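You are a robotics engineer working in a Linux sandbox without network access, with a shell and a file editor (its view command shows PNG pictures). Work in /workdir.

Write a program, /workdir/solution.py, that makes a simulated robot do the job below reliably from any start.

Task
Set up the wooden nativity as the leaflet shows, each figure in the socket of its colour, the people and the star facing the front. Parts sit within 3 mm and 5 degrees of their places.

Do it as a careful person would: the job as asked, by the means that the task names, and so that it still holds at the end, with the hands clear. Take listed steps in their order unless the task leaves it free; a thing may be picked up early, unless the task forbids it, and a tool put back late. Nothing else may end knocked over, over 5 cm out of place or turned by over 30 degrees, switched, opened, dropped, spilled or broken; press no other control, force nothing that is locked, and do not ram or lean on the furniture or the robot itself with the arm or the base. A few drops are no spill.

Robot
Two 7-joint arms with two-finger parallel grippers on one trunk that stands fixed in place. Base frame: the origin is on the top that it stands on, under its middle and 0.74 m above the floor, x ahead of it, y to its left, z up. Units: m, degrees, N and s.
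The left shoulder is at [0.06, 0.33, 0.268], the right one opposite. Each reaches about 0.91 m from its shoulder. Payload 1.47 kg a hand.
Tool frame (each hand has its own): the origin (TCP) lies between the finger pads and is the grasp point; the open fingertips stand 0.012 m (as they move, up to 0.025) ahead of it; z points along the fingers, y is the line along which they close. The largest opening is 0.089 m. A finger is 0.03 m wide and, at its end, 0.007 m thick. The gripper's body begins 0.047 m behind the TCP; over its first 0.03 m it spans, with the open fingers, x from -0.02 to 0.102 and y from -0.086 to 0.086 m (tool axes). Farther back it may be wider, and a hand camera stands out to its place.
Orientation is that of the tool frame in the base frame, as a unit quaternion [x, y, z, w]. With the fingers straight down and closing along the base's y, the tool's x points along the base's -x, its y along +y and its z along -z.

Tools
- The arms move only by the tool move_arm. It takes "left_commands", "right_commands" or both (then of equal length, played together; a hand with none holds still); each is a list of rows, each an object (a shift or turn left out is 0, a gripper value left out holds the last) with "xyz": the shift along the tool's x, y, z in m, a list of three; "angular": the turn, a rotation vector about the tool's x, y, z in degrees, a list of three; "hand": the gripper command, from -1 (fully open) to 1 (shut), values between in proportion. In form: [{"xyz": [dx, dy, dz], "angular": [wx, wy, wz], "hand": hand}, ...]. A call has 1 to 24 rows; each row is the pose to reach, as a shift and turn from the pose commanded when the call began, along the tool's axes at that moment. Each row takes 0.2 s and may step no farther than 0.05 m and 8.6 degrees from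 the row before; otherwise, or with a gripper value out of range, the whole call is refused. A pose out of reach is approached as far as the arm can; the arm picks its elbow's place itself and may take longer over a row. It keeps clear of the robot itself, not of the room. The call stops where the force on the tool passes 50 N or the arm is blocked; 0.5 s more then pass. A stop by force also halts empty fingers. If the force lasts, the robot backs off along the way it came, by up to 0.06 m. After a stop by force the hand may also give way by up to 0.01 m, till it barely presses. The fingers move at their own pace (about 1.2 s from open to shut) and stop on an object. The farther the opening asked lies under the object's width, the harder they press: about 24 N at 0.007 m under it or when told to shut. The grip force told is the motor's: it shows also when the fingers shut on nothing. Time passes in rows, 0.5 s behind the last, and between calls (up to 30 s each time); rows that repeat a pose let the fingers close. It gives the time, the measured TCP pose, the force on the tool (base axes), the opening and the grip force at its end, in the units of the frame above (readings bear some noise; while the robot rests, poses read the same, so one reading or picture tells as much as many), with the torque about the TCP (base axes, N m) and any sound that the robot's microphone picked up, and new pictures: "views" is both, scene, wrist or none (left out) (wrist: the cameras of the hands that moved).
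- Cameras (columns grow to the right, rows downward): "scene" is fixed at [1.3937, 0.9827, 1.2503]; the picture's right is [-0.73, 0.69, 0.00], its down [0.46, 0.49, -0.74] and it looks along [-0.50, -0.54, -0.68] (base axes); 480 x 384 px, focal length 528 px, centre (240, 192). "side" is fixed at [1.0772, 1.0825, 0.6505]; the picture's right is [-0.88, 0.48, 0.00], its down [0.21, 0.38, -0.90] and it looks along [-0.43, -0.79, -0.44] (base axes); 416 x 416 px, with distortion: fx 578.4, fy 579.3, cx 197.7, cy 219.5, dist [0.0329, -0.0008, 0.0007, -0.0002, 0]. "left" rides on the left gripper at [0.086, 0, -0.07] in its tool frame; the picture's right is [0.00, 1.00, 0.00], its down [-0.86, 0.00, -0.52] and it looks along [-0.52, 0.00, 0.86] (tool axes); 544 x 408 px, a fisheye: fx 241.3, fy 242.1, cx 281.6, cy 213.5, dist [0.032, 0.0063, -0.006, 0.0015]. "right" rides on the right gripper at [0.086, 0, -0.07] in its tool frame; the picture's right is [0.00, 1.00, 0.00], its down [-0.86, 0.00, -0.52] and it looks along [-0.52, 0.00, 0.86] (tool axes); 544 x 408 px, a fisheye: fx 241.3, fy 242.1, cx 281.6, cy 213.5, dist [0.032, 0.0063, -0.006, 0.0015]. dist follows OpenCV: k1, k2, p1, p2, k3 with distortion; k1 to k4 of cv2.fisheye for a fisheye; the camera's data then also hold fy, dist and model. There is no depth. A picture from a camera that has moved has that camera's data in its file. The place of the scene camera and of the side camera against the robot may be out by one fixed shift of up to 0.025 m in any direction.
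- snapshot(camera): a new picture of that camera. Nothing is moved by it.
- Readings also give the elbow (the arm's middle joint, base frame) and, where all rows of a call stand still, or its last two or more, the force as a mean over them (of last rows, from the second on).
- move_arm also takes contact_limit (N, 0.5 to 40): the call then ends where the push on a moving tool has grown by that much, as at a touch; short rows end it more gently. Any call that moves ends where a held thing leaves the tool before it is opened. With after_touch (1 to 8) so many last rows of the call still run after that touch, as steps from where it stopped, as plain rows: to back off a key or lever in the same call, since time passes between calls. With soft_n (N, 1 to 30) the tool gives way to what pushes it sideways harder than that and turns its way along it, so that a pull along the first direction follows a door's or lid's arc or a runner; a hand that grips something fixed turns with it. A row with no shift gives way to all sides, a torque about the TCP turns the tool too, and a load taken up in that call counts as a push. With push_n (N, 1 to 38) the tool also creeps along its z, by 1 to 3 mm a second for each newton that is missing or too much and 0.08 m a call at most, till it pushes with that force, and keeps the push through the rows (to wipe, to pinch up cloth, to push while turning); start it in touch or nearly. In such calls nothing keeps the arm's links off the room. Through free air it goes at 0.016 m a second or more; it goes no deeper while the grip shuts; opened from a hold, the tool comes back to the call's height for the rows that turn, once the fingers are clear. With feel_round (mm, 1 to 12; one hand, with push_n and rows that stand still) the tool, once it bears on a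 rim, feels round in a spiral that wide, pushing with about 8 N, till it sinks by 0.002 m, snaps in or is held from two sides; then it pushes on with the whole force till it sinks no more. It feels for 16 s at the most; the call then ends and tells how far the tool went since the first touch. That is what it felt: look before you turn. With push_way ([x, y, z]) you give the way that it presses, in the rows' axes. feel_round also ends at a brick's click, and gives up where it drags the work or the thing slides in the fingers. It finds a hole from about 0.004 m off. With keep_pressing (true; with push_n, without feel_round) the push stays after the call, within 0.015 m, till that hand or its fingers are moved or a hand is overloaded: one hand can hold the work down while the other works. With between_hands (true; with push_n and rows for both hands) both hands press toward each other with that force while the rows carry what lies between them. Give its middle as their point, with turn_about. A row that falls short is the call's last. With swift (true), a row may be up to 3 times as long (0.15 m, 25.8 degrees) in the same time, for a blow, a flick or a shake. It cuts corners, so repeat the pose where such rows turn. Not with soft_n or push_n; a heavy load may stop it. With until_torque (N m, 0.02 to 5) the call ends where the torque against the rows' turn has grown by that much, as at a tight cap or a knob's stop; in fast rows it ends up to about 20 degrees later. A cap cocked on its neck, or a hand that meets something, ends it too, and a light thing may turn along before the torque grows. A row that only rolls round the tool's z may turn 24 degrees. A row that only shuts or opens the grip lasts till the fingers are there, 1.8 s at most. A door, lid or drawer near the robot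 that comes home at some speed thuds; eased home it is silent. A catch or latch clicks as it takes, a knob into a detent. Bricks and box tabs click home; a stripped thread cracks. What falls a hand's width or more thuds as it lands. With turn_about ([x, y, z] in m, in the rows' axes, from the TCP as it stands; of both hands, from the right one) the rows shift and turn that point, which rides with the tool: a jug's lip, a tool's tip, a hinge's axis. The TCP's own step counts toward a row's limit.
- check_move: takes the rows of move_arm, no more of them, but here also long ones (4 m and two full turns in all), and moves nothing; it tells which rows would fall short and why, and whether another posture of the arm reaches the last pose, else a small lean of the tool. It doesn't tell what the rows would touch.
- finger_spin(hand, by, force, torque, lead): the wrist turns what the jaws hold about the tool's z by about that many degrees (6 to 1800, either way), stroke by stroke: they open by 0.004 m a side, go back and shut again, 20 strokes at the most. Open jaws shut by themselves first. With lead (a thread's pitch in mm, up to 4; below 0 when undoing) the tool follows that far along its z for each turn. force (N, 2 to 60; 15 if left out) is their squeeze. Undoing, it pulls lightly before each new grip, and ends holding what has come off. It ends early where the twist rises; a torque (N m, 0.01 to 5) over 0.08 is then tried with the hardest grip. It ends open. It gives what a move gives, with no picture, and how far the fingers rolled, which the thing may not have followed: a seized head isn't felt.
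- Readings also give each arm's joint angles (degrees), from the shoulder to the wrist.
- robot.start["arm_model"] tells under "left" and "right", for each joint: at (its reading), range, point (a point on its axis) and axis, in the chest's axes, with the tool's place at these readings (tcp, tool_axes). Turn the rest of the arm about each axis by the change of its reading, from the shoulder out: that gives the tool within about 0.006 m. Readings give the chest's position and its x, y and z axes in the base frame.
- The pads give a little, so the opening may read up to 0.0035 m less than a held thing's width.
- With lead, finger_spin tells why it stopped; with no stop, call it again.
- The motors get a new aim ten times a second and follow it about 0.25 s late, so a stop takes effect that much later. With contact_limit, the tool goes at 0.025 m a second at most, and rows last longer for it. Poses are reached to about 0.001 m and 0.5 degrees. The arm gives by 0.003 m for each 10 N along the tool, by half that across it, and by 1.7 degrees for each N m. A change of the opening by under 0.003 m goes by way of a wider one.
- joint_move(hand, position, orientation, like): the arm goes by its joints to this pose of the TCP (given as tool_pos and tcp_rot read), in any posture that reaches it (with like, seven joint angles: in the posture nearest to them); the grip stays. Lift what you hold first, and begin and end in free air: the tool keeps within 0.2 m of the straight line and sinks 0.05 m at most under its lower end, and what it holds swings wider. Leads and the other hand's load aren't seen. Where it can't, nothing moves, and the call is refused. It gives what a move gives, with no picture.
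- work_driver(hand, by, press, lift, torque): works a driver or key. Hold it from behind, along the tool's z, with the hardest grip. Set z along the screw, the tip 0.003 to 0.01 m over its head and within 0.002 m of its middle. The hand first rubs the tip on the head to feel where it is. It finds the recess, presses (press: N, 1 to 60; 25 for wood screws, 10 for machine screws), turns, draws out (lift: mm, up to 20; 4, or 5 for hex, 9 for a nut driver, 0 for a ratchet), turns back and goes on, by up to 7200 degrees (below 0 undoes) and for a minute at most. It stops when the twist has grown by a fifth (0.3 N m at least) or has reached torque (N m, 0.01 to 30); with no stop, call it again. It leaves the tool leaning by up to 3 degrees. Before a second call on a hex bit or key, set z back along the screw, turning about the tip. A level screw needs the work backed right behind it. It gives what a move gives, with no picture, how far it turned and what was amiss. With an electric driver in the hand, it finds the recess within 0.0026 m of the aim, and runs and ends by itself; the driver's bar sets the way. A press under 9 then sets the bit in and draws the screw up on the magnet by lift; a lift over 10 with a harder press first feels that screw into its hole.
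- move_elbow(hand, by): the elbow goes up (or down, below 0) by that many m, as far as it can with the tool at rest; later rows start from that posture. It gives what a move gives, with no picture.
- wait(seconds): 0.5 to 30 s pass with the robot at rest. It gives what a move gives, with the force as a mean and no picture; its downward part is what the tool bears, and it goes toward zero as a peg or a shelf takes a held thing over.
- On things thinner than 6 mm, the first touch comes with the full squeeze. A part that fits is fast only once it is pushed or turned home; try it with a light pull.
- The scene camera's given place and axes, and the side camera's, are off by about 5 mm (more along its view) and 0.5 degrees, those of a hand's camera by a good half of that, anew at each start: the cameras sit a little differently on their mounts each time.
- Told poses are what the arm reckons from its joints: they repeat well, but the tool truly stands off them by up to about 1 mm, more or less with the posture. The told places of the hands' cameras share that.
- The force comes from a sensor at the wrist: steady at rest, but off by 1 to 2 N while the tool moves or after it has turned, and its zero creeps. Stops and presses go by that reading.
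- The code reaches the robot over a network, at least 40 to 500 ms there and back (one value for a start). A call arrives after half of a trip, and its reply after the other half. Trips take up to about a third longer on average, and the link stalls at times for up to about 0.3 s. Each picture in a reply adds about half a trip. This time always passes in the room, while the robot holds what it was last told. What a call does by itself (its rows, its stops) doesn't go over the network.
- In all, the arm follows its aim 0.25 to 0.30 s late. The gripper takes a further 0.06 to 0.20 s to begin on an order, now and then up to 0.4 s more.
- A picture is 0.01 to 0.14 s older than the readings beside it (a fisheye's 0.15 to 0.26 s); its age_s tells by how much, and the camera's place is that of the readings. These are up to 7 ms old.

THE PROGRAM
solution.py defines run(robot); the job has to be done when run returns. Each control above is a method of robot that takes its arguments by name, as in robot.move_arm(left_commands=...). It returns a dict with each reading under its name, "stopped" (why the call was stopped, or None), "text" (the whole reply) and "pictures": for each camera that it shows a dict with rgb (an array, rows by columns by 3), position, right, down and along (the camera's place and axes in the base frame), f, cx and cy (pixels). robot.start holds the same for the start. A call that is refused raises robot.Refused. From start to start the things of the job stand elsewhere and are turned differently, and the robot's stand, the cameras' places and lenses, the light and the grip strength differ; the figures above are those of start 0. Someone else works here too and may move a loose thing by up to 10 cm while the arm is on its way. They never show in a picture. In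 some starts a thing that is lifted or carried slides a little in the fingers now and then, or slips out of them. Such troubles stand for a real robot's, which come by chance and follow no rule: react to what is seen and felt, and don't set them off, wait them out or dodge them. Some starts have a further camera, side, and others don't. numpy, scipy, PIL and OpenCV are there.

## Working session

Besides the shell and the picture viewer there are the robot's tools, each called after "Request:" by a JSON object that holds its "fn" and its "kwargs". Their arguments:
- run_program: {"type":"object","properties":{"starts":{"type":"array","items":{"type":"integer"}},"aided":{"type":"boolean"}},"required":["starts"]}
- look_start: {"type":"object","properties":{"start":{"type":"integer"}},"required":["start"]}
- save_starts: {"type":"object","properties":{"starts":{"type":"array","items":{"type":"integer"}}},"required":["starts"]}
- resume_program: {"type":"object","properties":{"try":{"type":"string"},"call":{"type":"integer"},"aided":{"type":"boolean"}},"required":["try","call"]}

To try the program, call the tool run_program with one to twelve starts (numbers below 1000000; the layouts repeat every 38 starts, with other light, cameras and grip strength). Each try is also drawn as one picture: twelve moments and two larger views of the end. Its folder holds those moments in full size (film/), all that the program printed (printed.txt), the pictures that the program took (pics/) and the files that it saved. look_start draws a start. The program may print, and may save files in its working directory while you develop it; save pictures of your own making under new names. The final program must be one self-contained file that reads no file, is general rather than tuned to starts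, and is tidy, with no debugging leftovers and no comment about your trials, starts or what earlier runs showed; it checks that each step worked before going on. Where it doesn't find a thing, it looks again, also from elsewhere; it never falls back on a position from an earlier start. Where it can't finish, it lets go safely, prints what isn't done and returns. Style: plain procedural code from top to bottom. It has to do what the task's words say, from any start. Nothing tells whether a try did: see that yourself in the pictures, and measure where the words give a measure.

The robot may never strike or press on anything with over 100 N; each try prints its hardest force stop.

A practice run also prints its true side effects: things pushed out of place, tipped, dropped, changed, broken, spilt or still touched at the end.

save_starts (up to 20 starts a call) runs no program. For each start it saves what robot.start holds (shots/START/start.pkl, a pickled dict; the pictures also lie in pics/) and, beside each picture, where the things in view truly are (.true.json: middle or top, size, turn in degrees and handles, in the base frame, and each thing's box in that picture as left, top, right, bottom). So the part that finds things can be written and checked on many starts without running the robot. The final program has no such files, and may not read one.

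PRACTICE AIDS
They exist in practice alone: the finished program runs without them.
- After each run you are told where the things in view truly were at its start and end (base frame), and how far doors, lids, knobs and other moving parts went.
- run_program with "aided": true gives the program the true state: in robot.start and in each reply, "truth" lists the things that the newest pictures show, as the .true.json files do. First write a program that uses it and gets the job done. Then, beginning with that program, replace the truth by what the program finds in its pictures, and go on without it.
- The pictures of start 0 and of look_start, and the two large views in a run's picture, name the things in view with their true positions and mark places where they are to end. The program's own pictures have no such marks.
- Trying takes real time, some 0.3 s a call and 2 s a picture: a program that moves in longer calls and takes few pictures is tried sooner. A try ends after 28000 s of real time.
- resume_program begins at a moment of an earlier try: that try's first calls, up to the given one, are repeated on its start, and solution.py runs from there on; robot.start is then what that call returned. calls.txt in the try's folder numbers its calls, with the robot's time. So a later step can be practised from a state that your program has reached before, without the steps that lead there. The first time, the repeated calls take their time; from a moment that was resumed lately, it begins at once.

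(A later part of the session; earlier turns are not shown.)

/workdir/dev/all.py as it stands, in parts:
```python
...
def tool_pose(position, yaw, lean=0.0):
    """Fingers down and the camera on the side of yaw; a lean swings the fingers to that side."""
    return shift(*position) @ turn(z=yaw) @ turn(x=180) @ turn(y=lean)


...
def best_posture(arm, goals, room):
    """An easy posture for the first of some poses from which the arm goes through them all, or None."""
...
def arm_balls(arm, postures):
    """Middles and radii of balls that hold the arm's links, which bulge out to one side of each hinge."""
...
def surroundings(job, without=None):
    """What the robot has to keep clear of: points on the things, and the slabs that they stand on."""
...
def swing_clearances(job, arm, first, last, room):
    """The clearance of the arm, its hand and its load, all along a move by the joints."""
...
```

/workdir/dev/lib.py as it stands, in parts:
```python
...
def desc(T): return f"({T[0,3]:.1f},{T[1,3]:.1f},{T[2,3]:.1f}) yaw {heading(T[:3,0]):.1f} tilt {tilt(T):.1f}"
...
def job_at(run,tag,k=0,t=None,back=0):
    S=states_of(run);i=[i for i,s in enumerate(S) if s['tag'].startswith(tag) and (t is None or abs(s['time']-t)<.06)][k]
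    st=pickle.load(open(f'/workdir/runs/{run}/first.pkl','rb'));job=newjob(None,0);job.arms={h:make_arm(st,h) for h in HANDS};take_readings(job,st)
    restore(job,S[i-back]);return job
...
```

```bash
cd /workdir && cat src/80_work.py
```

```text
# ---------------------------------------------------------------- handling the parts

def mind_neighbours(job, part, view):
    """Check that the loose things round a part are still where they were."""
    for other in job.parts:
        if (other is not part and other.pose is not None and not on_plinth(job, other.pose)
                and gap(other.pose, part.pose)[0] < 170 + other.shape.radius):
            found = fit(other.shape, other.pose, [view], (2, 2, 0.01, 0, 0, 0.01), in_the_way(job, other))
            if found.count > 60 and found.support < 0.25:
                note(job, "  neighbour", other.name, found.support, found.count)  #D
                found = search(job, other, [view], around(other.pose, 150))
                other.pose = found.pose if found else other.pose


def pick_up(job, part, plan):
    arm, grip = plan.arm, plan.grip
    make_way(job, arm)
    travel(job, arm, tool_path(part, part.pose, grip))
    set_fingers(job, arm, way_in(part, part.pose, grip)[0][1])
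    view = look(job, arm)
    if on_plinth(job, part.pose):
        see_plinth(job, view)
    found = see_again(job, part, view)
    if not (found.there if part.mishaps else found.sure) or gap(found.pose, part.pose, part.shape.middle)[0] > 6:
        raise RuntimeError("it is no longer where it was")
    if found.plain > 25:
        part.pose = found.pose
    else:
        part.pose = shift(*found.pose[:3, 3] - part.pose[:3, 3]) @ part.pose
    mind_neighbours(job, part, view)
    tools, openings = zip(*way_in(part, part.pose, grip))
    if gap(arm.tool, tools[0])[1] > 12 or crowding(part, part.pose, grip, surroundings(job, part), -1) == np.inf:
        raise RuntimeError("the way to it is no longer free")

    glide(job, arm, tools[:1])
    if glide(job, arm, tools[1:4], 5, contact_limit=5) and gap(arm.tool, tools[3])[0] > 2.5:
        raise RuntimeError("the fingers met something")
    aside, _, deeper = (inverse(tools[3]) @ arm.tool)[:3, 3]
    set_fingers(job, arm, 0)
    note(job, "  shut", arm.opening, aside, deeper, arm.force)  #D
    glide(job, arm, tools[4:], 3.5)
    if part.kind == "roof": note(job, "  scoop", arm.opening, arm.force)  #D
    if not grip.width - 4 < arm.opening < grip.width + 4:
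        set_fingers(job, arm, max(openings[0], arm.opening + 6))
        raise RuntimeError("the fingers did not get hold of it")
    taken = grip.pose @ shift(aside, 0, deeper)
    arm.load, arm.grip = part, Record(**{**vars(grip), "pose": taken, "taken": taken})
    arm.grip.in_doubt = tilt(part.pose) > 2.5
    if tilt(part.pose) < 2 and not on_plinth(job, part.pose):
        job.vacated.append(part.pose[:3, 3])
    clear = lifted(part, part.pose, grip)
    if glide(job, arm, [between(arm.tool, clear, 0.3)], 7) or glide(job, arm, [clear], 15):
        raise RuntimeError("it did not come up")
    note(job, "  lifted", arm.opening, arm.force)  #D


def views_from_aside(job, arm, own_views):
    """The other hand's view, if it can get one, of what this one holds."""
    part, side = arm.load, job.arms[OTHER[arm.hand]].points[0] * (8, 1, 0)
    screens = np.concatenate([moved(pose, shape.solid) for shape, pose in in_the_way(job, part)])
    spots = moved(part.pose, part.shape.skin.points[:40])

    def blocked(eye):
        share = hidden(eye, spots, screens).mean()
        return 20 * share if share < 0.7 else np.inf

    distance, lean = (175, -30) if own_views else (210, 0)
    if own_views:
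        side = max(CORNERS * (0.7, 1, 0) @ arm.tool[:3, :3].T, key=side.dot)
    try:
        views = [look_at(job, moved(part.pose, part.shape.middle), heading(side), distance, lean, blocked=blocked)]
    except RuntimeError:
        views = []
    make_way(job, arm)
    for view in views:
        see_plinth(job, view, trust_plinth=bool(own_views))
    return views


def fit_load(job, arm, views):
    """Two fits of a held part: as it was taken, and as it may have slid and swung between the pads."""
    part, others = arm.load, in_the_way(job, arm.load)
    taken, pads = arm.tool @ inverse(arm.grip.taken), arm.grip.taken @ shift(z=15)
    if part.kind == "roof":
        pads, tight, loose = taken @ pads, (0.3, 0.3, 0.3, 0.03, 0.2, 0.03), (3, 0.7, 4, 0.2, 3, 0.2)
    else:
        pads = taken @ shift(z=pads[2, 3]) @ turn(z=heading(pads[:3, 1]) - 90)
        roll = 4 if part.kind in PEOPLE else 0.03
        tight, loose = (0.3, 0.25, 0.1, 0.03, 0.2, roll), (0.4 * len(views) ** 3, 0.25, 3, 0.03, 6, roll)
        if arm.grip.in_doubt and len(views) > 1:
            loose = (3, 0.5, 3, 1, 6, roll + 1)
    firm = fit(part.shape, taken, views, tight, others, pads, (5, 3, 2))
    starts = [nudged(taken, pads, (0, 0, 0, 0, swing * 300 / part.shape.radius, 0)) for swing in range(-2, 3)]
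    starts = [shift(z=-slide) @ start for slide in (-3, 2, 7, 12, 18) for start in starts]
    fits = [fit(part.shape, start, views, loose, others, pads, (8, 4, 2)) for start in starts + [taken]]
    for found in fits:
        found.merit = found.support - 0.012 * min(abs(turn_between(taken, found.pose) @ pads[:3, 1]), 12)
    slid = max(fits, key=lambda found: (found.merit - 0.2) * found.count)
    note(job, "  held", firm.change, firm.support, round(firm.count), "| slid", (inverse(pads) @ slid.pose @ inverse(taken) @ pads)[:3, 3], turn_between(taken, slid.pose) @ pads[:3, :3], slid.support, len(views))  #D
    if firm.support < 0.35:
        firm.pose = taken
    return firm, slid


def see_load(job, arm, thorough=False):
    """Measure the plinth, and how the held part sits in the fingers; in doubt, also from aside."""
    part, grip, views = arm.load, arm.grip, []
    if arm.opening < grip.width - 4:
        raise RuntimeError("it has slipped out")
    if part.kind != "roof":
        views.append(look(job, arm))
        see_plinth(job, views[0])
        firm, slid = fit_load(job, arm, views)
        grip.pose = inverse(firm.pose) @ arm.tool
        thorough |= slid.support > firm.support + 0.15 and sum(gap(slid.pose, firm.pose)) > 2.5
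    if thorough or grip.in_doubt or not views:
        firm, slid = fit_load(job, arm, views + views_from_aside(job, arm, views))
        has_slid = slid.support > 0.36 and slid.merit > firm.support + (0.03 if views else -0.03)
        grip.pose = grip.taken = inverse((slid if has_slid else firm).pose) @ arm.tool
        grip.in_doubt = False
    part.pose = arm.tool @ inverse(grip.pose)


def put_down(job, part, plan):
    arm, depth = plan.arm, part.depth * plan.final

    def goal():
        return places(job, part)[plan.number] if plan.final else plan.goal

    def over(above):
        return shift(z=above) @ way_in(part, goal(), arm.grip)[-1][0]

    def height():
        return part.pose[2, 3] - goal()[2, 3]

    def line_up(above, thorough=False):
        see_load(job, arm, thorough)
        distance, angle = gap(arm.tool, over(above))
        if angle > 4 and crowding(part, goal(), arm.grip, surroundings(job, part), -1) == np.inf:
            raise RuntimeError("it has turned too far in the fingers")
        return distance + angle

    for _ in range(3):
        travel(job, arm, tool_path(part, goal(), arm.grip)[::-1])
        if line_up(lift_of(part)) < 20:
            break
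    if glide(job, arm, [over(lift_of(part)), over(depth + 8)], 5, contact_limit=5) and height() > depth + 20:
        raise RuntimeError("it met something")
    part.in_doubt = False
    for attempt, (along, across) in enumerate(((0, 0), (0, 0), (3.2, 0), (-3.2, 0), (0, 2.5), (0, -2.5))):
        if attempt < 2 and line_up(depth + 8, thorough=attempt > 0) > 6:
            glide(job, arm, [shift(z=10) @ arm.tool, over(depth + 15)], 3, contact_limit=5)
        aim = shift(*along * np.cross(arm.tool[:3, 1], UP) + across * arm.tool[:3, 1])
        glide(job, arm, [aim @ over(depth + 3), aim @ over(-0.3)], 1.5, contact_limit=4)
        note(job, "  insert", attempt, (inverse(goal()) @ part.pose)[:3, 3], turn_between(goal(), part.pose), arm.force)  #D
        if height() < 1.5 or not plan.final:
            break
        rim = max(height(), depth - 1)
        for step, radius in enumerate((1.2, 2.2, 0, 1.5)):
            if height() > 1.5 and (step < 2 or height() < rim - 2):
                press_down(job, arm, radius)
                note(job, "  wiggled" if radius else "  pushed", (inverse(goal()) @ part.pose)[:3, 3], turn_between(goal(), part.pose), arm.force)  #D
        if height() < min(5, depth / 2.4):
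            part.in_doubt = abs(height()) > 1.5
            glide(job, arm, [shift(z=1.5) @ arm.tool])
            break
        glide(job, arm, [shift(z=max(depth + 8 - height(), 5)) @ arm.tool], 5)
    else:
        raise RuntimeError("it does not go in")
    let_go(job, arm, goal())


def let_go(job, arm, pose):
    """Leave a part in this pose: the way into its grip, backwards."""
    part = arm.load
    tools, openings = zip(*way_in(part, pose, arm.grip))
    tools = arm.tool @ inverse(tools[-1]) @ tools[::-1]
    glide(job, arm, tools[1:-3], 3.5)
    arm.load, part.pose = None, pose
    set_fingers(job, arm, openings[0])
    glide(job, arm, tools[-3:], 11)


def set_aside(job, arm):
    """Put a held part down in a free spot, or failing that on whatever is under it."""
    part, room = arm.load, surroundings(job, arm.load)
    stands = free_stands(job, part) + free_stands(job, part, lying=True)
    for pose in sorted(stands, key=lambda pose: sum(gap(pose, part.pose)) + 10 * tilt(pose)):
        if (arm.opening > arm.grip.width - 4 and crowding(part, pose, arm.grip, room) < np.inf
                and best_posture(arm, tool_path(part, pose, arm.grip), room) is not None):
            try:
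                return put_down(job, part, Record(arm=arm, goal=pose, final=False))
            except (RuntimeError, job.robot.Refused):
                break
    if arm.opening > 1:
        glide(job, arm, [shift(z=-arm.tool[2, 3]) @ arm.tool], 3, contact_limit=3)
        let_go(job, arm, part.pose)


def back_off(job):
    """After a mishap: get the hands clear, with nothing in them."""
    for arm in job.arms.values():
        if arm.load:
            set_fingers(job, arm, 0)
        if arm.tool[2, 3] < 120:
            glide(job, arm, [shift(z=130 - arm.tool[2, 3]) @ arm.tool], 11)
        if arm.load and arm.opening > 1:
            set_aside(job, arm)
        if arm.load:
            arm.load.pose[2, 3], arm.load = 8, None


def is_in_place(job, part):
    distance, angle = off_its_place(job, part)
    note(job, "  off", part.name, distance, angle)  #D
    return distance < 3 and angle < 3


def set_up(job, part, look_first=False):
    """Bring a part to its place and see that it is there; tell whether that worked."""
    troubled = True
    for attempt in range(10):
        try:
            note(job, "=====", part.name, attempt)  #D
            if troubled:
                back_off(job)
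            if job.plinth_in_doubt:
                find_plinth_again(job)
            troubled = False
            if attempt or look_first or part.kind in MARKED or part.pose is None or tilt(part.pose) > 1:
                locate(job, part)
            if is_in_place(job, part):
                return True
            plan = plan_for(job, part)
            note(job, "  plan", plan.arm.hand, "final" if plan.final else "VIA%.0f" % tilt(plan.goal), plan.grip.width, plan.grip.pose[:3, 3], plan.grip.pose[:3, 2], plan.grip.pose[:3, 0], job.info[0], job.info[1], np.array(job.info[2]))  #D
            pick_up(job, part, plan)
            if part.name in DROP and not part.mishaps: drop(job, part, plan)  #D
            put_down(job, part, plan)
        except Exception as trouble:
            note(job, "  TROUBLE", part.name, trouble)  #D
            if not isinstance(trouble, (RuntimeError, job.robot.Refused)): import traceback; print(traceback.format_exc())  #D
            print(f"{part.name}: {trouble}")
            part.mishaps, troubled = part.mishaps + 1, True
            if part.mishaps > MAX_TROUBLES: return False  #D
    return False


def drop(job, part, plan):  #D
    arm, random = plan.arm, np.random.default_rng(int(job.time * 10))  #D
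    if random.random() < 0.5: travel(job, arm, tool_path(part, plan.goal, arm.grip)[::-1])  #D
    glide(job, arm, [about(arm.tool[:3, 3], bearing(random.uniform(0, 360)) * 20) @ arm.tool])  #D
    set_fingers(job, arm, 60); set_fingers(job, arm, 0)  #D


def out_of_place(job, parts):
    """Those of some parts that two last looks at the whole show not to be in their places."""
    plinth = job.things["plinth"]
    views = []
    for side in (-25, 25):
        views.append(look_at(job, moved(plinth.pose, (0, 10, 70)), heading(-plinth.pose[:3, 1]) + side, 260, -30))
        see_plinth(job, views[-1], trust_plinth=len(views) > 1)
    fits = [fit(part.shape, part.pose, views, (0.3, 0.3, 0.3, 0, 0, 0.3), in_the_way(job, part)) for part in parts]
    note(job, "last look", *[f"{p.name[:8]} {f.support:.2f}/{f.count:.0f}" for p, f in zip(parts, fits)])  #D
    return [part for part, found in zip(parts, fits) if found.count > 60 and found.support < 0.37]


def run(robot):
    import pickle; first = pickle.load(open(f"/workdir/runs/{RESUME[0]}/first.pkl", "rb")) if RESUME else {k: v for k, v in robot.start.items() if k != "pictures"}  #D
    pickle.dump(first, open("first.pkl", "wb")); globals()["make_arm"] = functools.partial(lambda f, start, hand: f(first, hand), make_arm)  #D
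    job = Record(robot=robot, arms={hand: make_arm(robot.start, hand) for hand in HANDS}, things={},
                 parts=[], vacated=[], plinth_in_doubt=False, shapes=all_shapes(), random=np.random.default_rng(0))
    take_readings(job, robot.start)
    for name, kind, place, depth, under in STEPS:
        part = add_thing(job, name, kind, 28 if kind == "roof" else 8)
        part.place, part.depth, part.under, part.mishaps, part.in_doubt = place, depth, under, 0, False
        job.parts.append(part)
    if RESUME: restore(job, states_of(RESUME[0])[RESUME[1]]); take_readings(job, robot.start)  #D
    if RESUME: globals()["survey"] = lambda job: None  #D
    undone = list(job.parts)
    try:
        survey(job)
        pickle.dump(({n: t.pose for n, t in job.things.items()}, {h: a.mount for h, a in job.arms.items()}), open("survey.pkl", "wb"))  #D
        if SURVEY_ONLY: return  #D
        for again in (False, True):
            for part in list(undone):
                if ONLY and part.name not in ONLY: undone.remove(part); continue  #D
                has_to_wait = part.name in ON_TOP and part is not undone[0]
                if not has_to_wait and set_up(job, part, again):
                    undone.remove(part)
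            undone += out_of_place(job, [part for part in job.parts if part not in undone and part.name not in INDOORS])
            undone.sort(key=job.parts.index)
            if ONLY or DROP: break  #D
    except (RuntimeError, robot.Refused) as trouble:
        print("Stopped:", trouble)
    try:
        back_off(job)
        for arm in job.arms.values():
            make_way(job, arm)
    except (RuntimeError, robot.Refused) as trouble:
        print("The hands could not be taken aside:", trouble)
    print("Not done: " + ", ".join(part.name for part in undone) if undone else "The nativity is set up.")
```

```bash
cd /workdir && cat src/60_look.py && cat src/70_plan.py
```

```text
# ---------------------------------------------------------------- looking

def look(job, arm):
    """A hand's view, once the arm has come fully to rest."""
    take_readings(job, job.robot.wait(seconds=0.5))
    if "truth" in job.robot.start:  #D
        reply = job.robot.snapshot(camera=arm.hand)  #D
        for load in [a.load for a in job.arms.values() if a.load]:  #D
            for t in reply["truth"]:  #D
                if "centre" in t and load.kind.split()[0] in t["name"] and np.linalg.norm(np.array(t["centre"]) * 1000 - moved(load.pose, load.shape.middle)) < 45:  #D
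                    note(job, "  truth", (np.array(t["centre"]) * 1000 - moved(load.pose, load.shape.middle)), t.get("tilt"), tilt(load.pose), t["yaw"], heading(load.pose[:3, 0]))  #D
        return make_view(reply["pictures"][arm.hand], arm.mount, arm.opening, arm.gains)  #D
    picture = job.robot.snapshot(camera=arm.hand)["pictures"][arm.hand]
    return make_view(picture, arm.mount, arm.opening, arm.gains)


def look_from(job, arm, poses, wide=True):
    """Views from those of some poses that the arm can get to; wide takes the fingers out of the way."""
    views = []
    for pose in poses:
        route = find_route(job, arm, [pose])
        if route:
            travel(job, arm, [pose], route)
            if wide and arm.opening < 80 and min(box_clearance(pose, hand_boxes(WIDEST), surroundings(job))) > 20:
                set_fingers(job, arm, WIDEST)
            views.append(look(job, arm))
    return views


def look_at(job, point, side, distance, best_lean=0, wide=True, blocked=lambda eye: 0):
    """A view of a point, with a free hand, from as near to this side of it as can be done.

    blocked gives, for a place of the camera, a cost for what is hidden from there.
    """
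    options = []
    for swing, (lean, dip), farther in itertools.product(
            (0, -20, 20, -45, 45, -75, 75, -120, 120),
            ((0, 0), (-30, 0), (-20, 0), (-10, -4), (20, 6), (35, 6)), (0, 25, 60, 130)):
        tool = tool_pose(point, side + swing, lean)
        tool = tool @ shift(*-moved(CAMERA @ turn(x=-dip), (0, 0, distance + farther)))
        cost = abs(swing) / 15 + farther / 50 + abs(lean - best_lean) / 5 + blocked(moved(tool, CAMERA[:3, 3]))
        options += [(cost + effort(arm, tool) + 1.5 * arm.parked, arm, tool)
                    for arm in job.arms.values() if not arm.load]
    room = surroundings(job)
    for cost, arm, tool in sorted(options, key=lambda option: option[0]):
        if (cost < np.inf and min(box_clearance(tool, hand_boxes(arm.opening), room)) > 14
                and best_posture(arm, [tool], room) is not None):
            make_way(job, arm)
            for view in look_from(job, arm, [tool], wide):
                return view
    raise RuntimeError("there is nowhere to look from")


def survey_views(job, arm):
    """Views of all of the table on one arm's side."""
    side = SIDE[arm.hand]
    return look_from(job, arm, [tool_pose((x, y * side, z), yaw * side) for x, y, z, yaw in (
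        (570, 190, 200, -20), (600, 340, 180, 0), (540, 470, 200, 25), (430, 320, 200, 0), (380, 470, 200, 90))])


def add_thing(job, name, kind, level):
    job.things[name] = Record(name=name, kind=kind, shape=job.shapes[kind], level=level, pose=None)
    return job.things[name]


def update(job, thing, pose):
    """Note where a thing is now.  What stands on the plinth goes along, and the roof is first found on the rack."""
    if thing.kind == "roof" and pose is not None and job.things["rack"].pose is None:
        job.things["rack"].pose = shift(*pose[:2, 3]) @ turn(z=heading(pose[:3, 0]))
    if thing.kind == "plinth" and thing.pose is not None:
        for part in job.parts:
            if part.pose is not None and on_plinth(job, part.pose) and not is_held(job, part):
                part.pose = pose @ inverse(thing.pose) @ part.pose
    thing.pose = pose


def is_held(job, thing):
    return any(arm.load is thing for arm in job.arms.values())


def on_plinth(job, pose):
    x, y, _ = moved(inverse(job.things["plinth"].pose), pose[:3, 3])
    return abs(x) < 160 and abs(y) < 95


def survey(job):
    """Find the plinth and the leaflet, set both cameras right on the plinth, and find the parts."""
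    plinth, leaflet, _ = (add_thing(job, kind, kind, 0) for kind in ("plinth", "leaflet", "rack"))
    high = {hand: [] for hand in HANDS}
    for inward in (0, 70, -60):
        for hand, arm in job.arms.items():
            high[hand] += look_from(job, arm, [tool_pose((540, (300 - inward) * SIDE[hand], 260), 0), tool_pose(
                (510, (240 - inward) * SIDE[hand], 240), 35 * SIDE[hand], -18)])
            if plinth.pose is None and high[hand]:
                plinth.pose = search_plinth(high[hand][-2:])
        leaflet.pose = search_leaflet(leaflet.shape, high["left"], high["right"])
        note(job, "leaflet", leaflet.pose is not None and (leaflet.pose[:3, 3], heading(leaflet.pose[:3, 0])), search_leaflet.info[0])  #D
        note(job, "search plinth", plinth.pose is not None and (plinth.pose[:3, 3], heading(plinth.pose[:3, 0])), search_plinth.info)  #D
        if plinth.pose is not None and leaflet.pose is not None:
            break
    else:
        raise RuntimeError("the plinth or the leaflet is not to be seen")

    views = []
    for hand in ("right", "left"):
        arm, side = job.arms[hand], SIDE[hand]
        make_way(job, arm)
        near = look_from(job, arm, [
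            tool_pose(plinth.pose[:3, 3] + (x, y * side, z), yaw * side, lean) for x, y, z, yaw, lean in (
                (-10, 40, 200, 90, 10), (30, 60, 130, 45, -20), (10, 0, 170, 0, 0), (0, -10, 150, -90, 0))])
        if calibrate(arm, plinth, high[hand][:2] + near, in_the_way(job, plinth)) < 2:
            raise RuntimeError("the plinth is not to be seen well")
        note(job, "mount", hand, arm.rest[2], np.array(arm.rest[1]), abs(arm.rest[0]).max(1))  #D
        views += [make_view(high[hand][0].picture, arm.mount, arm.opening, arm.gains)] + survey_views(job, arm)

    doubtful = []
    if SURVEY_ONLY: return  #D
    for part in sorted(job.parts, key=lambda part: FIND_ORDER.index(part.kind)):
        found = search(job, part, views)
        update(job, part, found and found.pose)
        if not found or found.support < 0.56:
            doubtful.append((part, around(part.pose, 90) if found and found.support > 0.48 else TABLE))
    for part, area in doubtful:
        found = search(job, part, views, area, fallen=True)
        update(job, part, found and found.pose)


def see_plinth(job, view, trust_plinth=False):
    """Make the plinth and this view of it agree, by correcting either the plinth's pose or the view's."""
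    plinth = job.things["plinth"]
    level = shift(*plinth.pose[:2, 3]) @ turn(z=heading(plinth.pose[:3, 0]))
    found = fit(plinth.shape, level, [view], (2, 2, 0.8, 0.25, 0.25, 1), in_the_way(job, plinth),
                reaches=(8, 4, 2))
    note(job, "  plinth", found.change, found.support, round(found.count))  #D
    if found.count < 45:
        return
    if found.support < 0.3:
        job.plinth_in_doubt = True
        raise RuntimeError("the plinth is no longer where it was")
    if trust_plinth:
        view.pose = plinth.pose @ inverse(found.pose) @ view.pose
    else:
        update(job, plinth, found.pose)


def find_plinth_again(job):
    """Look for the plinth round where it was, by the sockets that still show."""
    plinth = job.things["plinth"]
    for side in (0, -50, 50):
        view = look_at(job, plinth.pose[:3, 3], heading(-plinth.pose[:3, 1]) + side, 300)
        former = plinth.pose
        for pose in (former, search_plinth([view], least=0)):
            update(job, plinth, pose)
            found = fit(plinth.shape, pose, [view], (3, 3, 0, 0, 0, 2), in_the_way(job, plinth), reaches=(8, 4, 3))
            update(job, plinth, found.pose if found.support > 0.5 else former)
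            if found.support > 0.5:
                job.plinth_in_doubt = False
                return
    raise RuntimeError("the plinth is not to be seen")


def around(pose, distance):
    return pose[0, 3] - distance, pose[0, 3] + distance, pose[1, 3] - distance, pose[1, 3] + distance


def places(job, part):
    """The poses in which a part is where the leaflet shows it."""
    plinth = job.things["plinth"].pose
    under = [job.things[name].pose[:3, 3] - moved(plinth, job.things[name].place) for name in part.under]
    place = shift(*np.mean(under or [np.zeros(3)], axis=0)[:2]) @ plinth @ shift(*part.place)
    return [place @ turn(z=yaw) for yaw in range(0, 360, LOOKS_THE_SAME_AFTER.get(part.kind, 360))]


def off_its_place(job, part):
    """How far a part is from its place, and how far it is turned against it."""
    distance, angle = min((gap(part.pose, place) for place in places(job, part)), key=lambda off: off[1])
    return distance, tilt(part.pose) if part.kind == "post" else angle


def see_again(job, part, view):
    """Fit a part where it is believed to be; sure tells that it is there, and not raised or tilted."""
    found = refit(job, part, part.pose, [view], seated=off_its_place(job, part)[0] < 3)
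    starts = [shift(z=height) @ part.pose for height in (6, 12)]
    starts += [shift(z=5) @ part.pose @ turn(*lean) for lean in ring(0, 0, min(12, 500 / part.shape.radius), 4)]
    askew = [fit(part.shape, start, [view], (1, 1, 3, 4, 4, 2), in_the_way(job, part)) for start in starts]
    rival = max([other.support for other in askew if sum(gap(other.pose, part.pose)) > 5], default=0)
    found.there = found.support > 0.42 and found.count > 30
    found.sure = found.there and found.support > max(0.45, rival + (0.04 if part.in_doubt else -0.12))
    note(job, "  see", part.name, found.pose[:3, 3] - part.pose[:3, 3], turn_between(part.pose, found.pose), "sup", found.support, round(found.count), "plain", found.plain, "rival", rival)  #D
    if found.plain < 3 or part.kind == "post":
        found.pose[:3, :3] = part.pose[:3, :3]
    return found


def hunt(job, part):
    """Find a part, standing or fallen, from several sides: first round where it was, then anywhere."""
    for _ in range(3):
        views, found = [], None
        if part.pose is not None:
            middle, swing = moved(part.pose, part.shape.middle), job.random.uniform(-20, 20)
            for side in (-100, 0, 100):
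                views.append(look_at(job, middle, side + swing, 150 + part.shape.radius, -20))
                if on_plinth(job, part.pose):
                    see_plinth(job, views[-1], trust_plinth=len(views) > 1)
            found = search(job, part, views, around(part.pose, 130 + part.shape.radius), fallen=True)
            if found and gap(found.pose, part.pose, part.shape.middle)[0] < 60:
                return update(job, part, found.pose)
        for arm in job.arms.values():
            if not found:
                make_way(job, arm)
                views += survey_views(job, arm)
                found = search(job, part, views, fallen=True)
        if not found:
            break
        part.pose = found.pose
    raise RuntimeError("it is not to be seen")


def locate(job, part):
    """Look closely at a part, till it is sure where it is and, if any side shows it, which way it faces."""
    views, swings, hunted = [], iter((120, -120, 60, -60, 180, 30)), part.pose is None or is_fallen(part.pose)
    if hunted:
        hunt(job, part)
    while len(views) < 6 and not is_fallen(part.pose):
        middle = moved(part.pose, part.shape.middle)
        front = heading(-part.pose[:3, 1]) if part.kind in MARKED or on_plinth(job, part.pose) else 0
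        if any(faces(view, middle, front) for view in views):
            front += next(swings)
        lean = -30 if part.kind in PEOPLE + ("manger", "baby", "star") else 0
        views.append(look_at(job, middle, front, max(140, 2 * part.shape.radius), lean, wide=False))
        if on_plinth(job, part.pose):
            see_plinth(job, views[-1])
        found = see_again(job, part, views[-1])
        if found.sure or (found.there and hunted):
            part.pose = found.pose
            if found.plain > 3:
                break
        elif not hunted:
            hunt(job, part)
            views, hunted = [], True


def faces(view, point, side):
    return unit((view.pose[:3, 3] - point) * (1, 1, 0)) @ bearing(side) > 0.9


# ---------------------------------------------------------------- choosing grips

# Where each kind can be pinched: the point, how far the fingertips go past it, the width there,
# the sides that the hand's camera may be on, and how much less good that grip is.
ALL_ROUND, ACROSS_X, ACROSS_Y = range(0, 360, 15), (90, 270), (0, 180)
PINCHES = {
    **{name: [((0, 0, 28), 10, 24.2, ALL_ROUND, 0)] for name in PEOPLE},
    "ox": [((-1, 0, 32), 10, 14, ACROSS_Y, 0)],
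    "donkey": [((1, 0, 32), 10, 14, ACROSS_Y, 0)],
    "llama": [((1, 0, 32), 10, 14, ACROSS_Y, 0), ((4, 0, 48), 10, 14, ACROSS_Y, 0.5)],
    "manger": [((0, 0, 23), 7, 24, ACROSS_X, 0), ((0, 0, 23), 7, 38, ACROSS_Y, 0.5)],
    "baby": [((0, 0, 9.3), 3, 16, ACROSS_X, 0), ((0, 0, 9.3), 3, 32, ACROSS_Y, 3)],
    "fence": [((0, 0, 48), 12, 8, ACROSS_Y, 0)],
    "wall": [((0, 0, 84), 16, 8, ACROSS_Y, 0)],
    "post": [((0, 0, 76), 14, 16, ALL_ROUND, 0)],
    "gable": [((0, 0, 28), 12, 14, ACROSS_Y, 0)],
    "star": [((0, 0, 29), 7, 5, ACROSS_Y, 0)]}
# Further pinches, for a part that has fallen or is hemmed in.
SPARE_PINCHES = {
    **{name: [((0, 0, 16), 10, 24.2, ALL_ROUND, 1)] for name in PEOPLE},
    **{name: [((x, y, 35), 8, width, ACROSS_X, 1) for y in (-3, 3)] + [((0, 0, 6), 6, 42, ACROSS_X, 1),
                                                                      ((0, 0, 6), 6, 18, ACROSS_Y, 1)]
       for name, x, width in (("ox", 2.4, 45.8), ("donkey", -3.3, 45.7), ("llama", -2.2, 35.4))},
    "manger": [((x, 0, z), 8, 38, ACROSS_Y, 0) for x in (-6, 6) for z in (7, 22)]
              + [((0, y, z), 8, 24, ACROSS_X, 0) for y in (-11, 11) for z in (7, 22)],
    "baby": [((x, 0, z), 3, 31.2, ACROSS_Y, 1) for x in (-3, 3) for z in (5, 9.3)],
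    "fence": [((0, y, 42), 5, 56, ACROSS_X, 1) for y in (-2, 2)] + [((0, 0, 9), 9, 8, ACROSS_Y, 1)],
    "wall": [((x, 0, z), 16, 8, ACROSS_Y, 2) for x in (-66, 66) for z in (49, 84)],
    "post": [((0, 0, z), 7, 16, ALL_ROUND, 1) for z in (10, 48)] + [((0, 0, 108), 7, 6, ALL_ROUND, 3)],
    "gable": [((0, 0, 48), 6, 5.6, ALL_ROUND, 2)] + [((x, 0, 18), 10, 14, ACROSS_Y, 2) for x in (-30, 30)],
    "star": [((0, 0, 8), 6, 16.6, ALL_ROUND, 0), ((0, 0, 33.3), 4, 29.5, ACROSS_X, 2)]}
ABOVE = 65
DETOUR = 3
SCOOP = Record(depth=16, slope=36, lift=36, wide=28, narrow=13)


@functools.cache
def grips_of(kind, spare):
    """The ways to hold a kind of part: the tool's pose in the part's frame, the width, and a cost."""
    if kind == "roof":
        return roof_grips()
    grips = []
    for point, depth, width, sides, cost in PINCHES[kind] + SPARE_PINCHES[kind] * spare:
        spots = list(itertools.product((0, -8, 8), (depth, depth / 2))) + [(-11.5, 3), (11.5, 3)] * spare
        for side, lean, (aside, past) in itertools.product(sides, range(-180, 180, 15), spots):
            pose = tool_pose(point, side, lean) @ shift(aside, 0, past - fingertip(width))
            grips.append(Record(pose=pose, width=width, cost=cost + (aside / 8) ** 2 + 2 * (1 - past / depth)))
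    return grips


def roof_grips():
    """The roof is wider than the hand opens, so it is pinched by its rim, with the hand lying flat."""
    spots, grips = np.mgrid[-97.5:98, -46.5:47, :1].reshape(3, -1).T, []
    for angle, aside in itertools.product(range(0, 360, 15), range(-98, 99, 7)):
        ahead, across = bearing(angle), bearing(angle + 90)
        reaches = spots[abs(spots @ across - aside) < 15] @ ahead
        area = (reaches < reaches.min(initial=200) + SCOOP.depth).sum()
        if area > 220:
            rim = (reaches.min() - 0.5) * ahead + aside * across
            for way in (1, -1):
                pose = shift(*rim + 3 * UP + (SCOOP.depth - fingertip(6)) * ahead)
                pose[:3, :3] = np.c_[way * across, way * UP, ahead]
                grips.append(Record(pose=pose, width=6, cost=abs(aside) / 25 + (480 - area) / 120, rim=rim,
                                    length=(spots @ ahead).max() - reaches.min()))
    return grips


def way_in(part, pose, grip):
    """The poses of the tool, each with its opening, that lead into a grip on a part in this pose.

    The fingers shut at the fourth.  Those that follow, if any, bring the hand level.
    """
    tool = pose @ grip.pose
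    if part.kind != "roof":
        way = unit(UP - tool[2, 1] * tool[:3, 1] - tool[2, 1] ** 2 * tool[:3, 2])
        return [(shift(*way * back) @ tool, grip.width + 9) for back in (ABOVE, 40, 20, 0)]
    if pose[2, 3] > 60:
        return [(tool @ shift(z=-back), SCOOP.narrow) for back in (40, 27, 14, 0)]
    # Near the table the hand has to slope: one finger goes under the rim and tips the roof up.
    ahead = unit(grip.pose[:3, 2] * (1, 1, 0))
    axis, steps = np.cross(UP, ahead), []
    for share, under in ((0, 2), (0.33, 0), (0.67, 0), (1, 0)):
        opening = SCOOP.wide + share ** 2 * (SCOOP.narrow - SCOOP.wide)
        tipped = about(grip.rim + grip.length * ahead, axis * share * np.degrees(SCOOP.lift / (grip.length + 15)))
        sloped = about(grip.rim, axis * (1 - share) * SCOOP.slope)
        steps.append((pose @ tipped @ sloped @ shift(z=(opening - 6) / 2 - under) @ grip.pose, opening))
    return [(shift(z=up) @ steps[0][0] @ shift(z=-back), SCOOP.wide) for up, back in ((30, 35), (0, 35), (0, 15))] + steps


def lift_of(part):
    return 40 if part.kind == "roof" else ABOVE


def lifted(part, pose, grip):
    """The tool's pose with the part held clear above this pose."""
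    return shift(z=lift_of(part)) @ way_in(part, pose, grip)[-1][0]


def effort(arm, tools):
    """How awkward poses of the tool are for an arm; infinite where they are out of its reach."""
    lean = np.degrees(np.arccos(np.clip(-tools[..., 2, 2], -1, 1)))
    spans = tools[..., :3, 3] - arm.points[1]
    backwards = -(unit(spans * (1, 1, 0)) * tools[..., :3, 0]).sum(-1)
    reach = stretch(arm, tools)
    cost = lean / 20 + (lean / 70) ** 4 + abs(spans[..., 1]) / 400 + np.maximum(backwards + 0.3, 0)
    cost += np.maximum(reach - 590, 0) / 15 + np.maximum(230 - reach, 0) / 20
    return np.where((reach < 640) & (tools[..., 1, 3] * SIDE[arm.hand] > -270), cost, np.inf)


def crowding(part, pose, grip, room, margin=1.5):
    """How tight it is for the hand on its way into a grip; infinite where it would touch."""
    own = Record(cloud=moved(pose, part.shape.cloud), slabs=[])
    floor, least = own.cloud[:, 2].min() * (own.cloud[:, 2].min() < 10), 8
    for tool, opening in way_in(part, pose, grip)[::-1]:
        boxes = hand_boxes(opening)
        apart, above = box_clearance(tool, boxes, room)
        beside, height = box_clearance(tool, boxes, own)
        if min(apart, above + 0.5, height - floor + 0.5) < margin or (beside < 2 and part.kind != "roof"):
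            return np.inf
        least = min(least, apart)
    return (8 - least) / 2


def tool_path(part, pose, grip):
    return [tool for tool, _ in way_in(part, pose, grip)] + [lifted(part, pose, grip)]


def guessed_costs(job, pose, grips, room, steepest):
    """For each arm and grip: the least that it can cost on a part in this pose."""
    tools = pose @ np.array([grip.pose for grip in grips])
    widths = np.array([grip.width for grip in grips])
    tips = tools[:, :3, 3] + tools[:, :3, 2] * fingertip(widths + 9)[:, None]
    lowest = tips[:, 2] - 15 * abs(tools[:, 2, 0]) - (widths / 2 + 11) * abs(tools[:, 2, 1]) * (widths > 9)
    fit_for_use = (tools[:, 2, 2] < steepest) & (lowest > ground(room, tips, rim=-20))
    costs = np.where(fit_for_use, [grip.cost / 2 + 1 for grip in grips], np.inf)
    return np.concatenate([costs + effort(arm, shift(z=ABOVE) @ tools) for arm in job.arms.values()])


def first_move(job, part, goals, stands, spare):
    """The first move of the easiest way to one of some goals, directly or by way of one stand.

    costs holds, for each pose, what each arm's grips cost there.  These begin as guesses, and only
    those on the way that looks easiest are worked out, till that way has no guess left in it.
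    """
    room, poses, grips = surroundings(job, part), [part.pose] + goals + stands, grips_of(part.kind, spare)
    costs = np.array([guessed_costs(job, pose, grips, room, 0.1 if spare or part.kind == "roof" else -0.45)
                      + gap(part.pose, pose)[1] / 180 + gap(goals[0], pose)[0] / 400 for pose in poses], np.float32)
    costs += job.random.random(costs.shape[1]) * max(part.mishaps - 1, 0)
    ends = 1 + len(goals)
    costs[1:ends] += [[DETOUR * (gap(goal, goals[0])[0] > 1)] for goal in goals]
    useful = np.isfinite(costs[:ends]).any(0)
    choices = list(itertools.compress(itertools.product(job.arms.values(), grips), useful))
    costs, known = costs[:, useful], set()
    while choices and len(known) < 12000:
        last = costs[1:ends].min(0)
        choice, total = (costs[0] + last).argmin(), (costs[0] + last).min()
        way = [(0, choice), (1 + costs[1:ends, choice].argmin(), choice)]
        if stands and total > costs[0].min() + last.min() + DETOUR:
            there, onward = costs[0] + costs[ends:], costs[ends:] + last
            totals = there.min(1) + onward.min(1) + DETOUR
            if totals.min() < total:
                stand, total = totals.argmin(), totals.min()
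                choice, second = there[stand].argmin(), onward[stand].argmin()
                way = [(0, choice), (1 + costs[1:ends, second].argmin(), second),
                       (ends + stand, second), (ends + stand, choice)]
        if total == np.inf:
            break
        if known.issuperset(way):
            (arm, grip), end = choices[choice], way[-1][0]
            job.info = len(known), total, [crowding(part, poses[p], choices[c][1], room) for p, c in way]  #D
            return Record(arm=arm, grip=grip, goal=poses[end], number=end - 1)
        pose, choice = next(step for step in way if step not in known)
        known.add((pose, choice))
        arm, grip = choices[choice]
        costs[pose, choice] += crowding(part, poses[pose], grip, room) - 1
        if costs[pose, choice] < np.inf:
            posture = best_posture(arm, tool_path(part, poses[pose], grip), room)
            costs[pose, choice] += np.inf if posture is None else abs(posture[2]) // 25 / 2
    return None


def free_stands(job, part, lying=False):
    """Free poses in which a part can be left for a while; the roof has to jut out over an edge."""
    room, plinth = surroundings(job, part), job.things["plinth"].pose
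    spots, step = list(moved(plinth, FREE_SPOTS)) + job.vacated, 45
    if part.kind == "roof":
        spots, step = np.r_[moved(plinth, PLINTH_EDGE_SPOTS), moved(job.things["rack"].pose, RACK_SPOTS)], 15
    rests = [np.eye(4)]
    if lying:
        rolls = (90, 270) if part.kind in ("manger", "baby") else (0, 180)
        rests = [turn(x=90) @ turn(z=roll) @ shift(*-part.shape.middle) for roll in rolls]
        rests = [shift(z=-moved(rest, part.shape.solid)[..., 2].min()) @ rest for rest in rests]
    poses = [shift(*spot) @ turn(z=yaw) @ rest for spot in spots for yaw in range(0, 360, step) for rest in rests]
    gaps = [box_clearance(pose, load_box(part.shape), room) for pose in poses]
    return [pose for pose, (apart, above) in zip(poses, gaps) if apart > 8 and above > -2]


def plan_for(job, part):
    """How to take a part to its place, or else to where it can be gripped anew."""
    goals, stands = places(job, part), free_stands(job, part)
    if is_fallen(part.pose):
        plan = (first_move(job, part, goals + stands, [], spare=True)
                or first_move(job, part, goals + stands, free_stands(job, part, lying=True)[:60], spare=True))
    else:
        plan = first_move(job, part, goals, stands, spare=False) or first_move(job, part, goals, stands, spare=True)
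    if not plan:
        raise RuntimeError("there is no grip for it")
    plan.final = plan.number < len(goals)
    return plan
```

```bash
cd /workdir && cat dev/lib.py mk.sh s2.sh lg.sh; cat src/25_hand.py
```

```text
import os;os.environ["OPENBLAS_NUM_THREADS"]="1"
import glob,json,pickle,time,sys
from PIL import Image
exec(compile(''.join(open(f).read() for f in sorted(glob.glob('/workdir/src/*.py'))),'/workdir/dev/all.py','exec'))
open('/workdir/dev/all.py','w').write(''.join(open(f).read() for f in sorted(glob.glob('/workdir/src/*.py'))))
np.set_printoptions(precision=2,suppress=True,linewidth=200)
def loadpic(f):
    c=json.load(open(f));c['rgb']=np.array(Image.open(f[:-4]+'png').convert('RGB'));return c
def V(run,h):
    d=pickle.load(open('/workdir/dev/cal.pkl','rb'))[run[4:],h]
    return [make_view(loadpic(f),shift(*d[:3])@turn(*d[3:]),88.8) for f in sorted(glob.glob(f'/workdir/runs/{run}/pics/*_{h}.json'))[1:]]
def overlay(view,shape,pose,edges=None,size=380,others=(),dots=True):
    px=project(view,moved(pose,shape.cloud));px=np.clip(px,0,[544,408]);c=(px.min(0)+px.max(0))/2;r=(px.max(0)-px.min(0)).max()/2+7;s=size/2/r
    M=np.array([[-s,0,size/2+s*c[0]],[0,-s,size/2+s*c[1]]])
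    im=cv2.warpAffine((view.rgb**.75*255).astype('u1'),M,(size,size),flags=cv2.INTER_CUBIC)
    if edges is None: edges=expected_edges(view,shape,pose,others);edges.trust=np.ones(len(edges.points))
    if dots:
      for p,t,w in zip(project(view,moved(pose,edges.points)),edges.trust,edges.weights):
        q=M@[*p,1];cv2.circle(im,(int(round(q[0])),int(round(q[1]))),1,((0,255,0) if w==1 else (0,255,255)) if t>.5 else (255,0,255),-1)
    return im
def sheet(ims,n=5,name='/workdir/pics/a.png'):
    h=max(i.shape[0] for i in ims);w=max(i.shape[1] for i in ims)
    ims=[np.pad(i,((0,h-i.shape[0]),(0,w-i.shape[1]),(0,0))) for i in ims];ims+=[ims[0]*0]*(-len(ims)%n)
    Image.fromarray(np.vstack([np.hstack(ims[i:i+n]) for i in range(0,len(ims),n)])).save(name)
def P(x,y,z,yaw): return shift(x,y,z)@turn(z=yaw)
def desc(T): return f"({T[0,3]:.1f},{T[1,3]:.1f},{T[2,3]:.1f}) yaw {heading(T[:3,0]):.1f} tilt {tilt(T):.1f}"
survey0=survey
def survey(s,run='007'):
    d=glob.glob(f'/workdir/runs/{run}_start{s}')[0];log,truth=pickle.load(open(d+'/log.pkl','rb'))
    fs=[f for f in sorted(glob.glob(d+'/pics/*.png')) if '/000_' not in f]
    for (h,p,o,q),f in zip(log,fs): p['rgb']=np.array(Image.open(f).convert('RGB'))
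    return log,truth
NAMES={'nativity plinth':'plinth','painted back wall':'wall','little fence':'fence','stable post':'post','straw roof':'roof','flowered gable':'gable','gilt star':'star'}
def true_poses(truth):
    out=[]
    for t in truth:
        k=NAMES.get(t['name'],t['name'].replace(' figure',''));T=P(t['centre'][0]*1000,t['centre'][1]*1000,t['foot_top_z'][0]*1000,t['yaw'])
        if k=='llama':T=T@shift(-1.5)
        if k=='angel':T=T@shift(0,-.7)
        if not any(k==a and gap(T,b)[0]<5 for a,b in out): out.append((k,T))
    return out
def runpics(run):
    fs=[f for f in sorted(glob.glob(f'/workdir/runs/{run}/pics/*.json')) if '/000_' not in f]
    return [(int(os.path.basename(f).split('_')[0]),'left' if 'left' in os.path.basename(f) else 'right',f) for f in fs]
def newjob(run=None,start=0):
    st=pickle.load(open(f'/workdir/shots/{start%38}/start.pkl','rb'))
    job=Record(robot=None,arms={h:make_arm(st,h) for h in HANDS},things={},parts=[],vacated=[],plinth_in_doubt=False,shapes=SH(),random=np.random.default_rng(0));take_readings(job,st)
    for name,kind,place,depth,under in STEPS:
        p=add_thing(job,name,kind,28 if kind=='roof' else 8);p.place,p.depth,p.under,p.mishaps,p.in_doubt=place,depth,under,0,False;job.parts.append(p)
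    for n in('plinth','leaflet','rack'):add_thing(job,n,n,0)
    if run:
        poses,m=pickle.load(open(f'/workdir/runs/{run}/survey.pkl','rb'))
        for n,T in poses.items(): job.things[n].pose=T
        for h in HANDS: job.arms[h].mount=m[h]
    return job
SH=functools.cache(all_shapes)
def layout(s):
    job=newjob('008_start0',s);tr=[]
    for f in glob.glob(f'/workdir/shots/{s}/pics/*.true.json'):
        d=json.load(open(f));tr+=d if isinstance(d,list) else d['things']
    tp=dict(true_poses([t for t in tr if 'centre' in t and 'foot_top_z' in t]))
    if 'roof' not in tp: return
    job.things['plinth'].pose=tp['plinth'];roof=job.things['roof'];roof.pose=tp['roof'];job.things['rack'].pose=shift(z=-28)@tp['roof']
    yaw=heading(tp['plinth'][:3,0]);half=95 if abs(yaw-90)<45 else 160
    job.things['leaflet'].pose=P(min(tp['plinth'][0,3]-half-40,330),tp['plinth'][1,3],0,90)
    for k in('gable','star'): job.things[k].pose=tp.get(k)
    for p in job.parts[:11]: p.pose=places(job,p)[0]
    for p in job.parts[14:]: p.pose=tp.get(p.kind)
    return job,roof,yaw
def pic_at(run,t):
    ts=[float(l.split()[1]) for l in open(f'/workdir/runs/{run}/calls.txt') if l.split()[0].isdigit() and 'snapshot' in l]
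    ps=sorted(runpics(run));ts=ts[-len(ps):]
    return ps[int(np.argmin(abs(np.array(ts)-t)))]
def view_at(run,t,opening=30):
    c,h,f=pic_at(run,t);m=pickle.load(open(f'/workdir/runs/{run}/survey.pkl','rb'))[1][h]
    return make_view(loadpic(f),m,opening)
def raw(view,box=None,z=1):
    im=(view.rgb**.75*255).astype('u1')[::-1,::-1]
    if box: im=im[box[1]:box[3],box[0]:box[2]]
    return cv2.resize(im,None,fx=z,fy=z,interpolation=cv2.INTER_CUBIC)
def job_at(run,tag,k=0,t=None,back=0):
    S=states_of(run);i=[i for i,s in enumerate(S) if s['tag'].startswith(tag) and (t is None or abs(s['time']-t)<.06)][k]
    st=pickle.load(open(f'/workdir/runs/{run}/first.pkl','rb'));job=newjob(None,0);job.arms={h:make_arm(st,h) for h in HANDS};take_readings(job,st)
    restore(job,S[i-back]);return job
def views_at(run,job,t=None):
    t=job.time if t is None else t
    c,h,f=pic_at(run,t+.2);return make_view(loadpic(f),job.arms[h].mount,job.arms[h].opening,job.arms[h].gains)
def note(job,*w):
    if VERB: print(*[round(x,2) if isinstance(x,float) else x for x in w])
VERB=0
def truth_of(s):
    tr=[]
    for f in glob.glob(f'/workdir/shots/{s%38}/pics/*.true.json'):
        d=json.load(open(f));tr+=d if isinstance(d,list) else d['things']
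    out={}
    for k,T in true_poses([t for t in tr if 'centre' in t and 'foot_top_z' in t]): out.setdefault(k,[]).append(T)
    return out
def svload(run):
    poses,vs,res=pickle.load(open(f'/workdir/dev/sv_{run}.pkl','rb'));job=newjob(None,0)
    for n,T in poses.items(): job.things[n].pose=T
    views=[]
    for i,(p,T,g) in enumerate(vs):
        v=make_view(p,np.eye(4),88.8,g[i<6]);v.pose=T;views.append(v)
    return job,views,res
#!/bin/bash
# mk.sh [final|survey]
cd /workdir
if [ "$1" = final ]; then cat src/*.py | grep -v '#D$' | cat -s | python3 -c "
import sys,re
s=sys.stdin.read()
s=re.sub(r'\n\n(?=def |@functools|# -----)','\n\n\n',s)
s=re.sub(r'(# -----[^\n]*)\n\n\n',r'\1\n\n',s)
sys.stdout.write(s)" > solution.py
elif [ "$1" = survey ]; then cat src/*.py | sed 's/^SURVEY_ONLY = False/SURVEY_ONLY = True/' > solution.py
else cat src/*.py > solution.py; fi
python3 -m py_compile solution.py && wc -l solution.py
#!/bin/bash
/workdir/sm.py $1 | sed 's/| [a-z ]*: i-\?[01]\/([^)]*) \?|/|/g; s/| [a-z ]*: i-\?[01]\/([^)]*) \?|/|/g; s/| [a-z ]*: i[0-9]* w-\?[01]\/([^)]*) \?|/|w|/g'
#!/bin/bash
# lg.sh run pattern [n]
sed -n "/===== $2/,\$p" /workdir/runs/$1/log.txt | grep -v "travel\|glide stopped" | sed 's/stopped in row[^[]*//; s/  */ /g; s/\[ /[/g' | cut -c1-170 | head -${3:-30}
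# ---------------------------------------------------------------- the hand

WIDEST = 88.8
CAMERA = shift(86, 0, -70) @ turn(y=-31.15) @ turn(z=90)


def fingertip(opening):
    """How far the fingertips stand ahead of the TCP: the fingers swing on 55 mm links."""
    return np.sqrt(55 ** 2 - (opening / 2 - 8.9) ** 2) - 30


def hand_boxes(opening):
    """Middles and half sizes of boxes that hold the fingers, body and camera, in tool axes."""
    pad, tip = opening / 2, fingertip(opening)
    knuckle, bend = 53 + 0.39 * opening, -32 - 0.37 * opening
    finger = [(-15, 15, pad, pad + 7, tip - 13, tip), (-15, 15, pad, pad + 14, tip - 42, tip - 13),
              (-14, 14, pad + 1, pad + 26, tip - 56, tip - 42),
              (-8, 8, pad + 10, (pad + 26 + knuckle) / 2, bend - 10, tip - 50),
              (-8, 8, 40, knuckle, bend - 20, bend + 7)]
    boxes = finger + [(x0, x1, -y1, -y0, z0, z1) for x0, x1, y0, y1, z0, z1 in finger]
    boxes += [(-27, 27, -52, 52, -80, -45), (-37, 37, -51, 51, -150, -80),
              (-59, -30, -18, 18, -117, -77), (68, 108, -17, 17, -100, -61), (35, 85, -8, 8, -126, -86)]
    boxes = np.array(boxes, float).reshape(-1, 3, 2)
    return boxes.mean(2), (boxes[..., 1] - boxes[..., 0]) / 2


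@functools.cache
def hand_shape(opening):
    """The hand as a shape that hides what it holds."""
    return make_shape([block(*np.c_[middle - half - (1, 0, 1), middle + half + (1, 0, 1)].ravel(), "black")
                       for middle, half in zip(*hand_boxes(opening)) if middle[0] < 50])
```

```bash
cd /workdir && cat runs/025_start170/log.txt | cut -c1-200; cat runs/025_start170/printed.txt; cat > /tmp/a.py <<'E'
exec(open('/workdir/dev/lib.py').read())
job=job_at('025_start170','search plinth')
arm=job.arms['left'];print(arm.joints,arm.tool[:3,3],arm.opening)
room=surroundings(job);goal=tool_pose((370,470,290),25)
p=best_posture(arm,[goal],room);print(p)
print(job.things['leaflet'].shape.high, job.things['leaflet'].shape.middle, desc(job.things['leaflet'].pose))
print(swing_clearances(job,arm,arm.joints,p,room))
m,r=arm_balls(arm,arm.joints);print(room.tree.query(m[0])[0]-r)
o=job.arms['right'];print(o.tool[:3,3],o.joints)
E
timeout 300 python3 /tmp/a.py
```

```text
   0.0   travel left [540. 300. 260.] [  4.   1.  -0. 111.   0.  69.   4.] 9 3.9 8
   5.0   travel left [510. 240. 240.] [  5.   8.  -0. 104.  12.  82.  37.] 1 1.7 8
   7.8   travel right [ 590. -284.  188.] [-20.  24.  35.  95. -22.  75. -76.] 1 3.7 8
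  11.5   travel right [ 540. -300.  260.] [  4.   1.  -0. 111.  -0.  68.   4.] 5 2.4 8
  15.0   travel right [ 510. -240.  240.] [  5.   8.  -0. 104.  12.  82.  37.] 5 1.7 8
  17.8 leaflet (array([311.77,  59.92,   0.  ]), np.float64(104.5773407265325)) 0.17
  17.8 search plinth (array([492.,  55.,   0.]), np.float64(93.0)) 0.57
  17.8   travel right [ 370. -470.  290.] [-24. -27.  -0. 133.  -0.  75.   1.] 0 4.4 8
Stopped: no way is free
The hands could not be taken aside: no way is free
Not done: manger, baby, mother, father, ox, donkey, wall, left fence, right fence, left post, right post, roof, gable, star, llama, angel, red king, green king, purple king
[  6.3   8.2  -1.  103.9  11.8  81.9  37.1] [509.8 240.1 239.8] 88.7
None
[210.   158.23 271.07] [  0.    80.87 138.06] (311.8,59.9,0.0) yaw 104.6 tilt 0.0Traceback (most recent call last):
  File "/tmp/a.py", line 7, in <module>
    print(swing_clearances(job,arm,arm.joints,p,room))
          ~~~~~~~~~~~~~~~~^^^^^^^^^^^^^^^^^^^^^^^^^^^
  File "/workdir/dev/all.py", line 1186, in swing_clearances
    postures = np.linspace(first, last, 2 + int(abs(last - first) @ (1, 1, 0.7, 0.7, 0.5, 0.5, 0.2) / 3))
                                                    ~~~~~^~~~~~~
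TypeError: unsupported operand type(s) for -: 'NoneType' and 'float'
```

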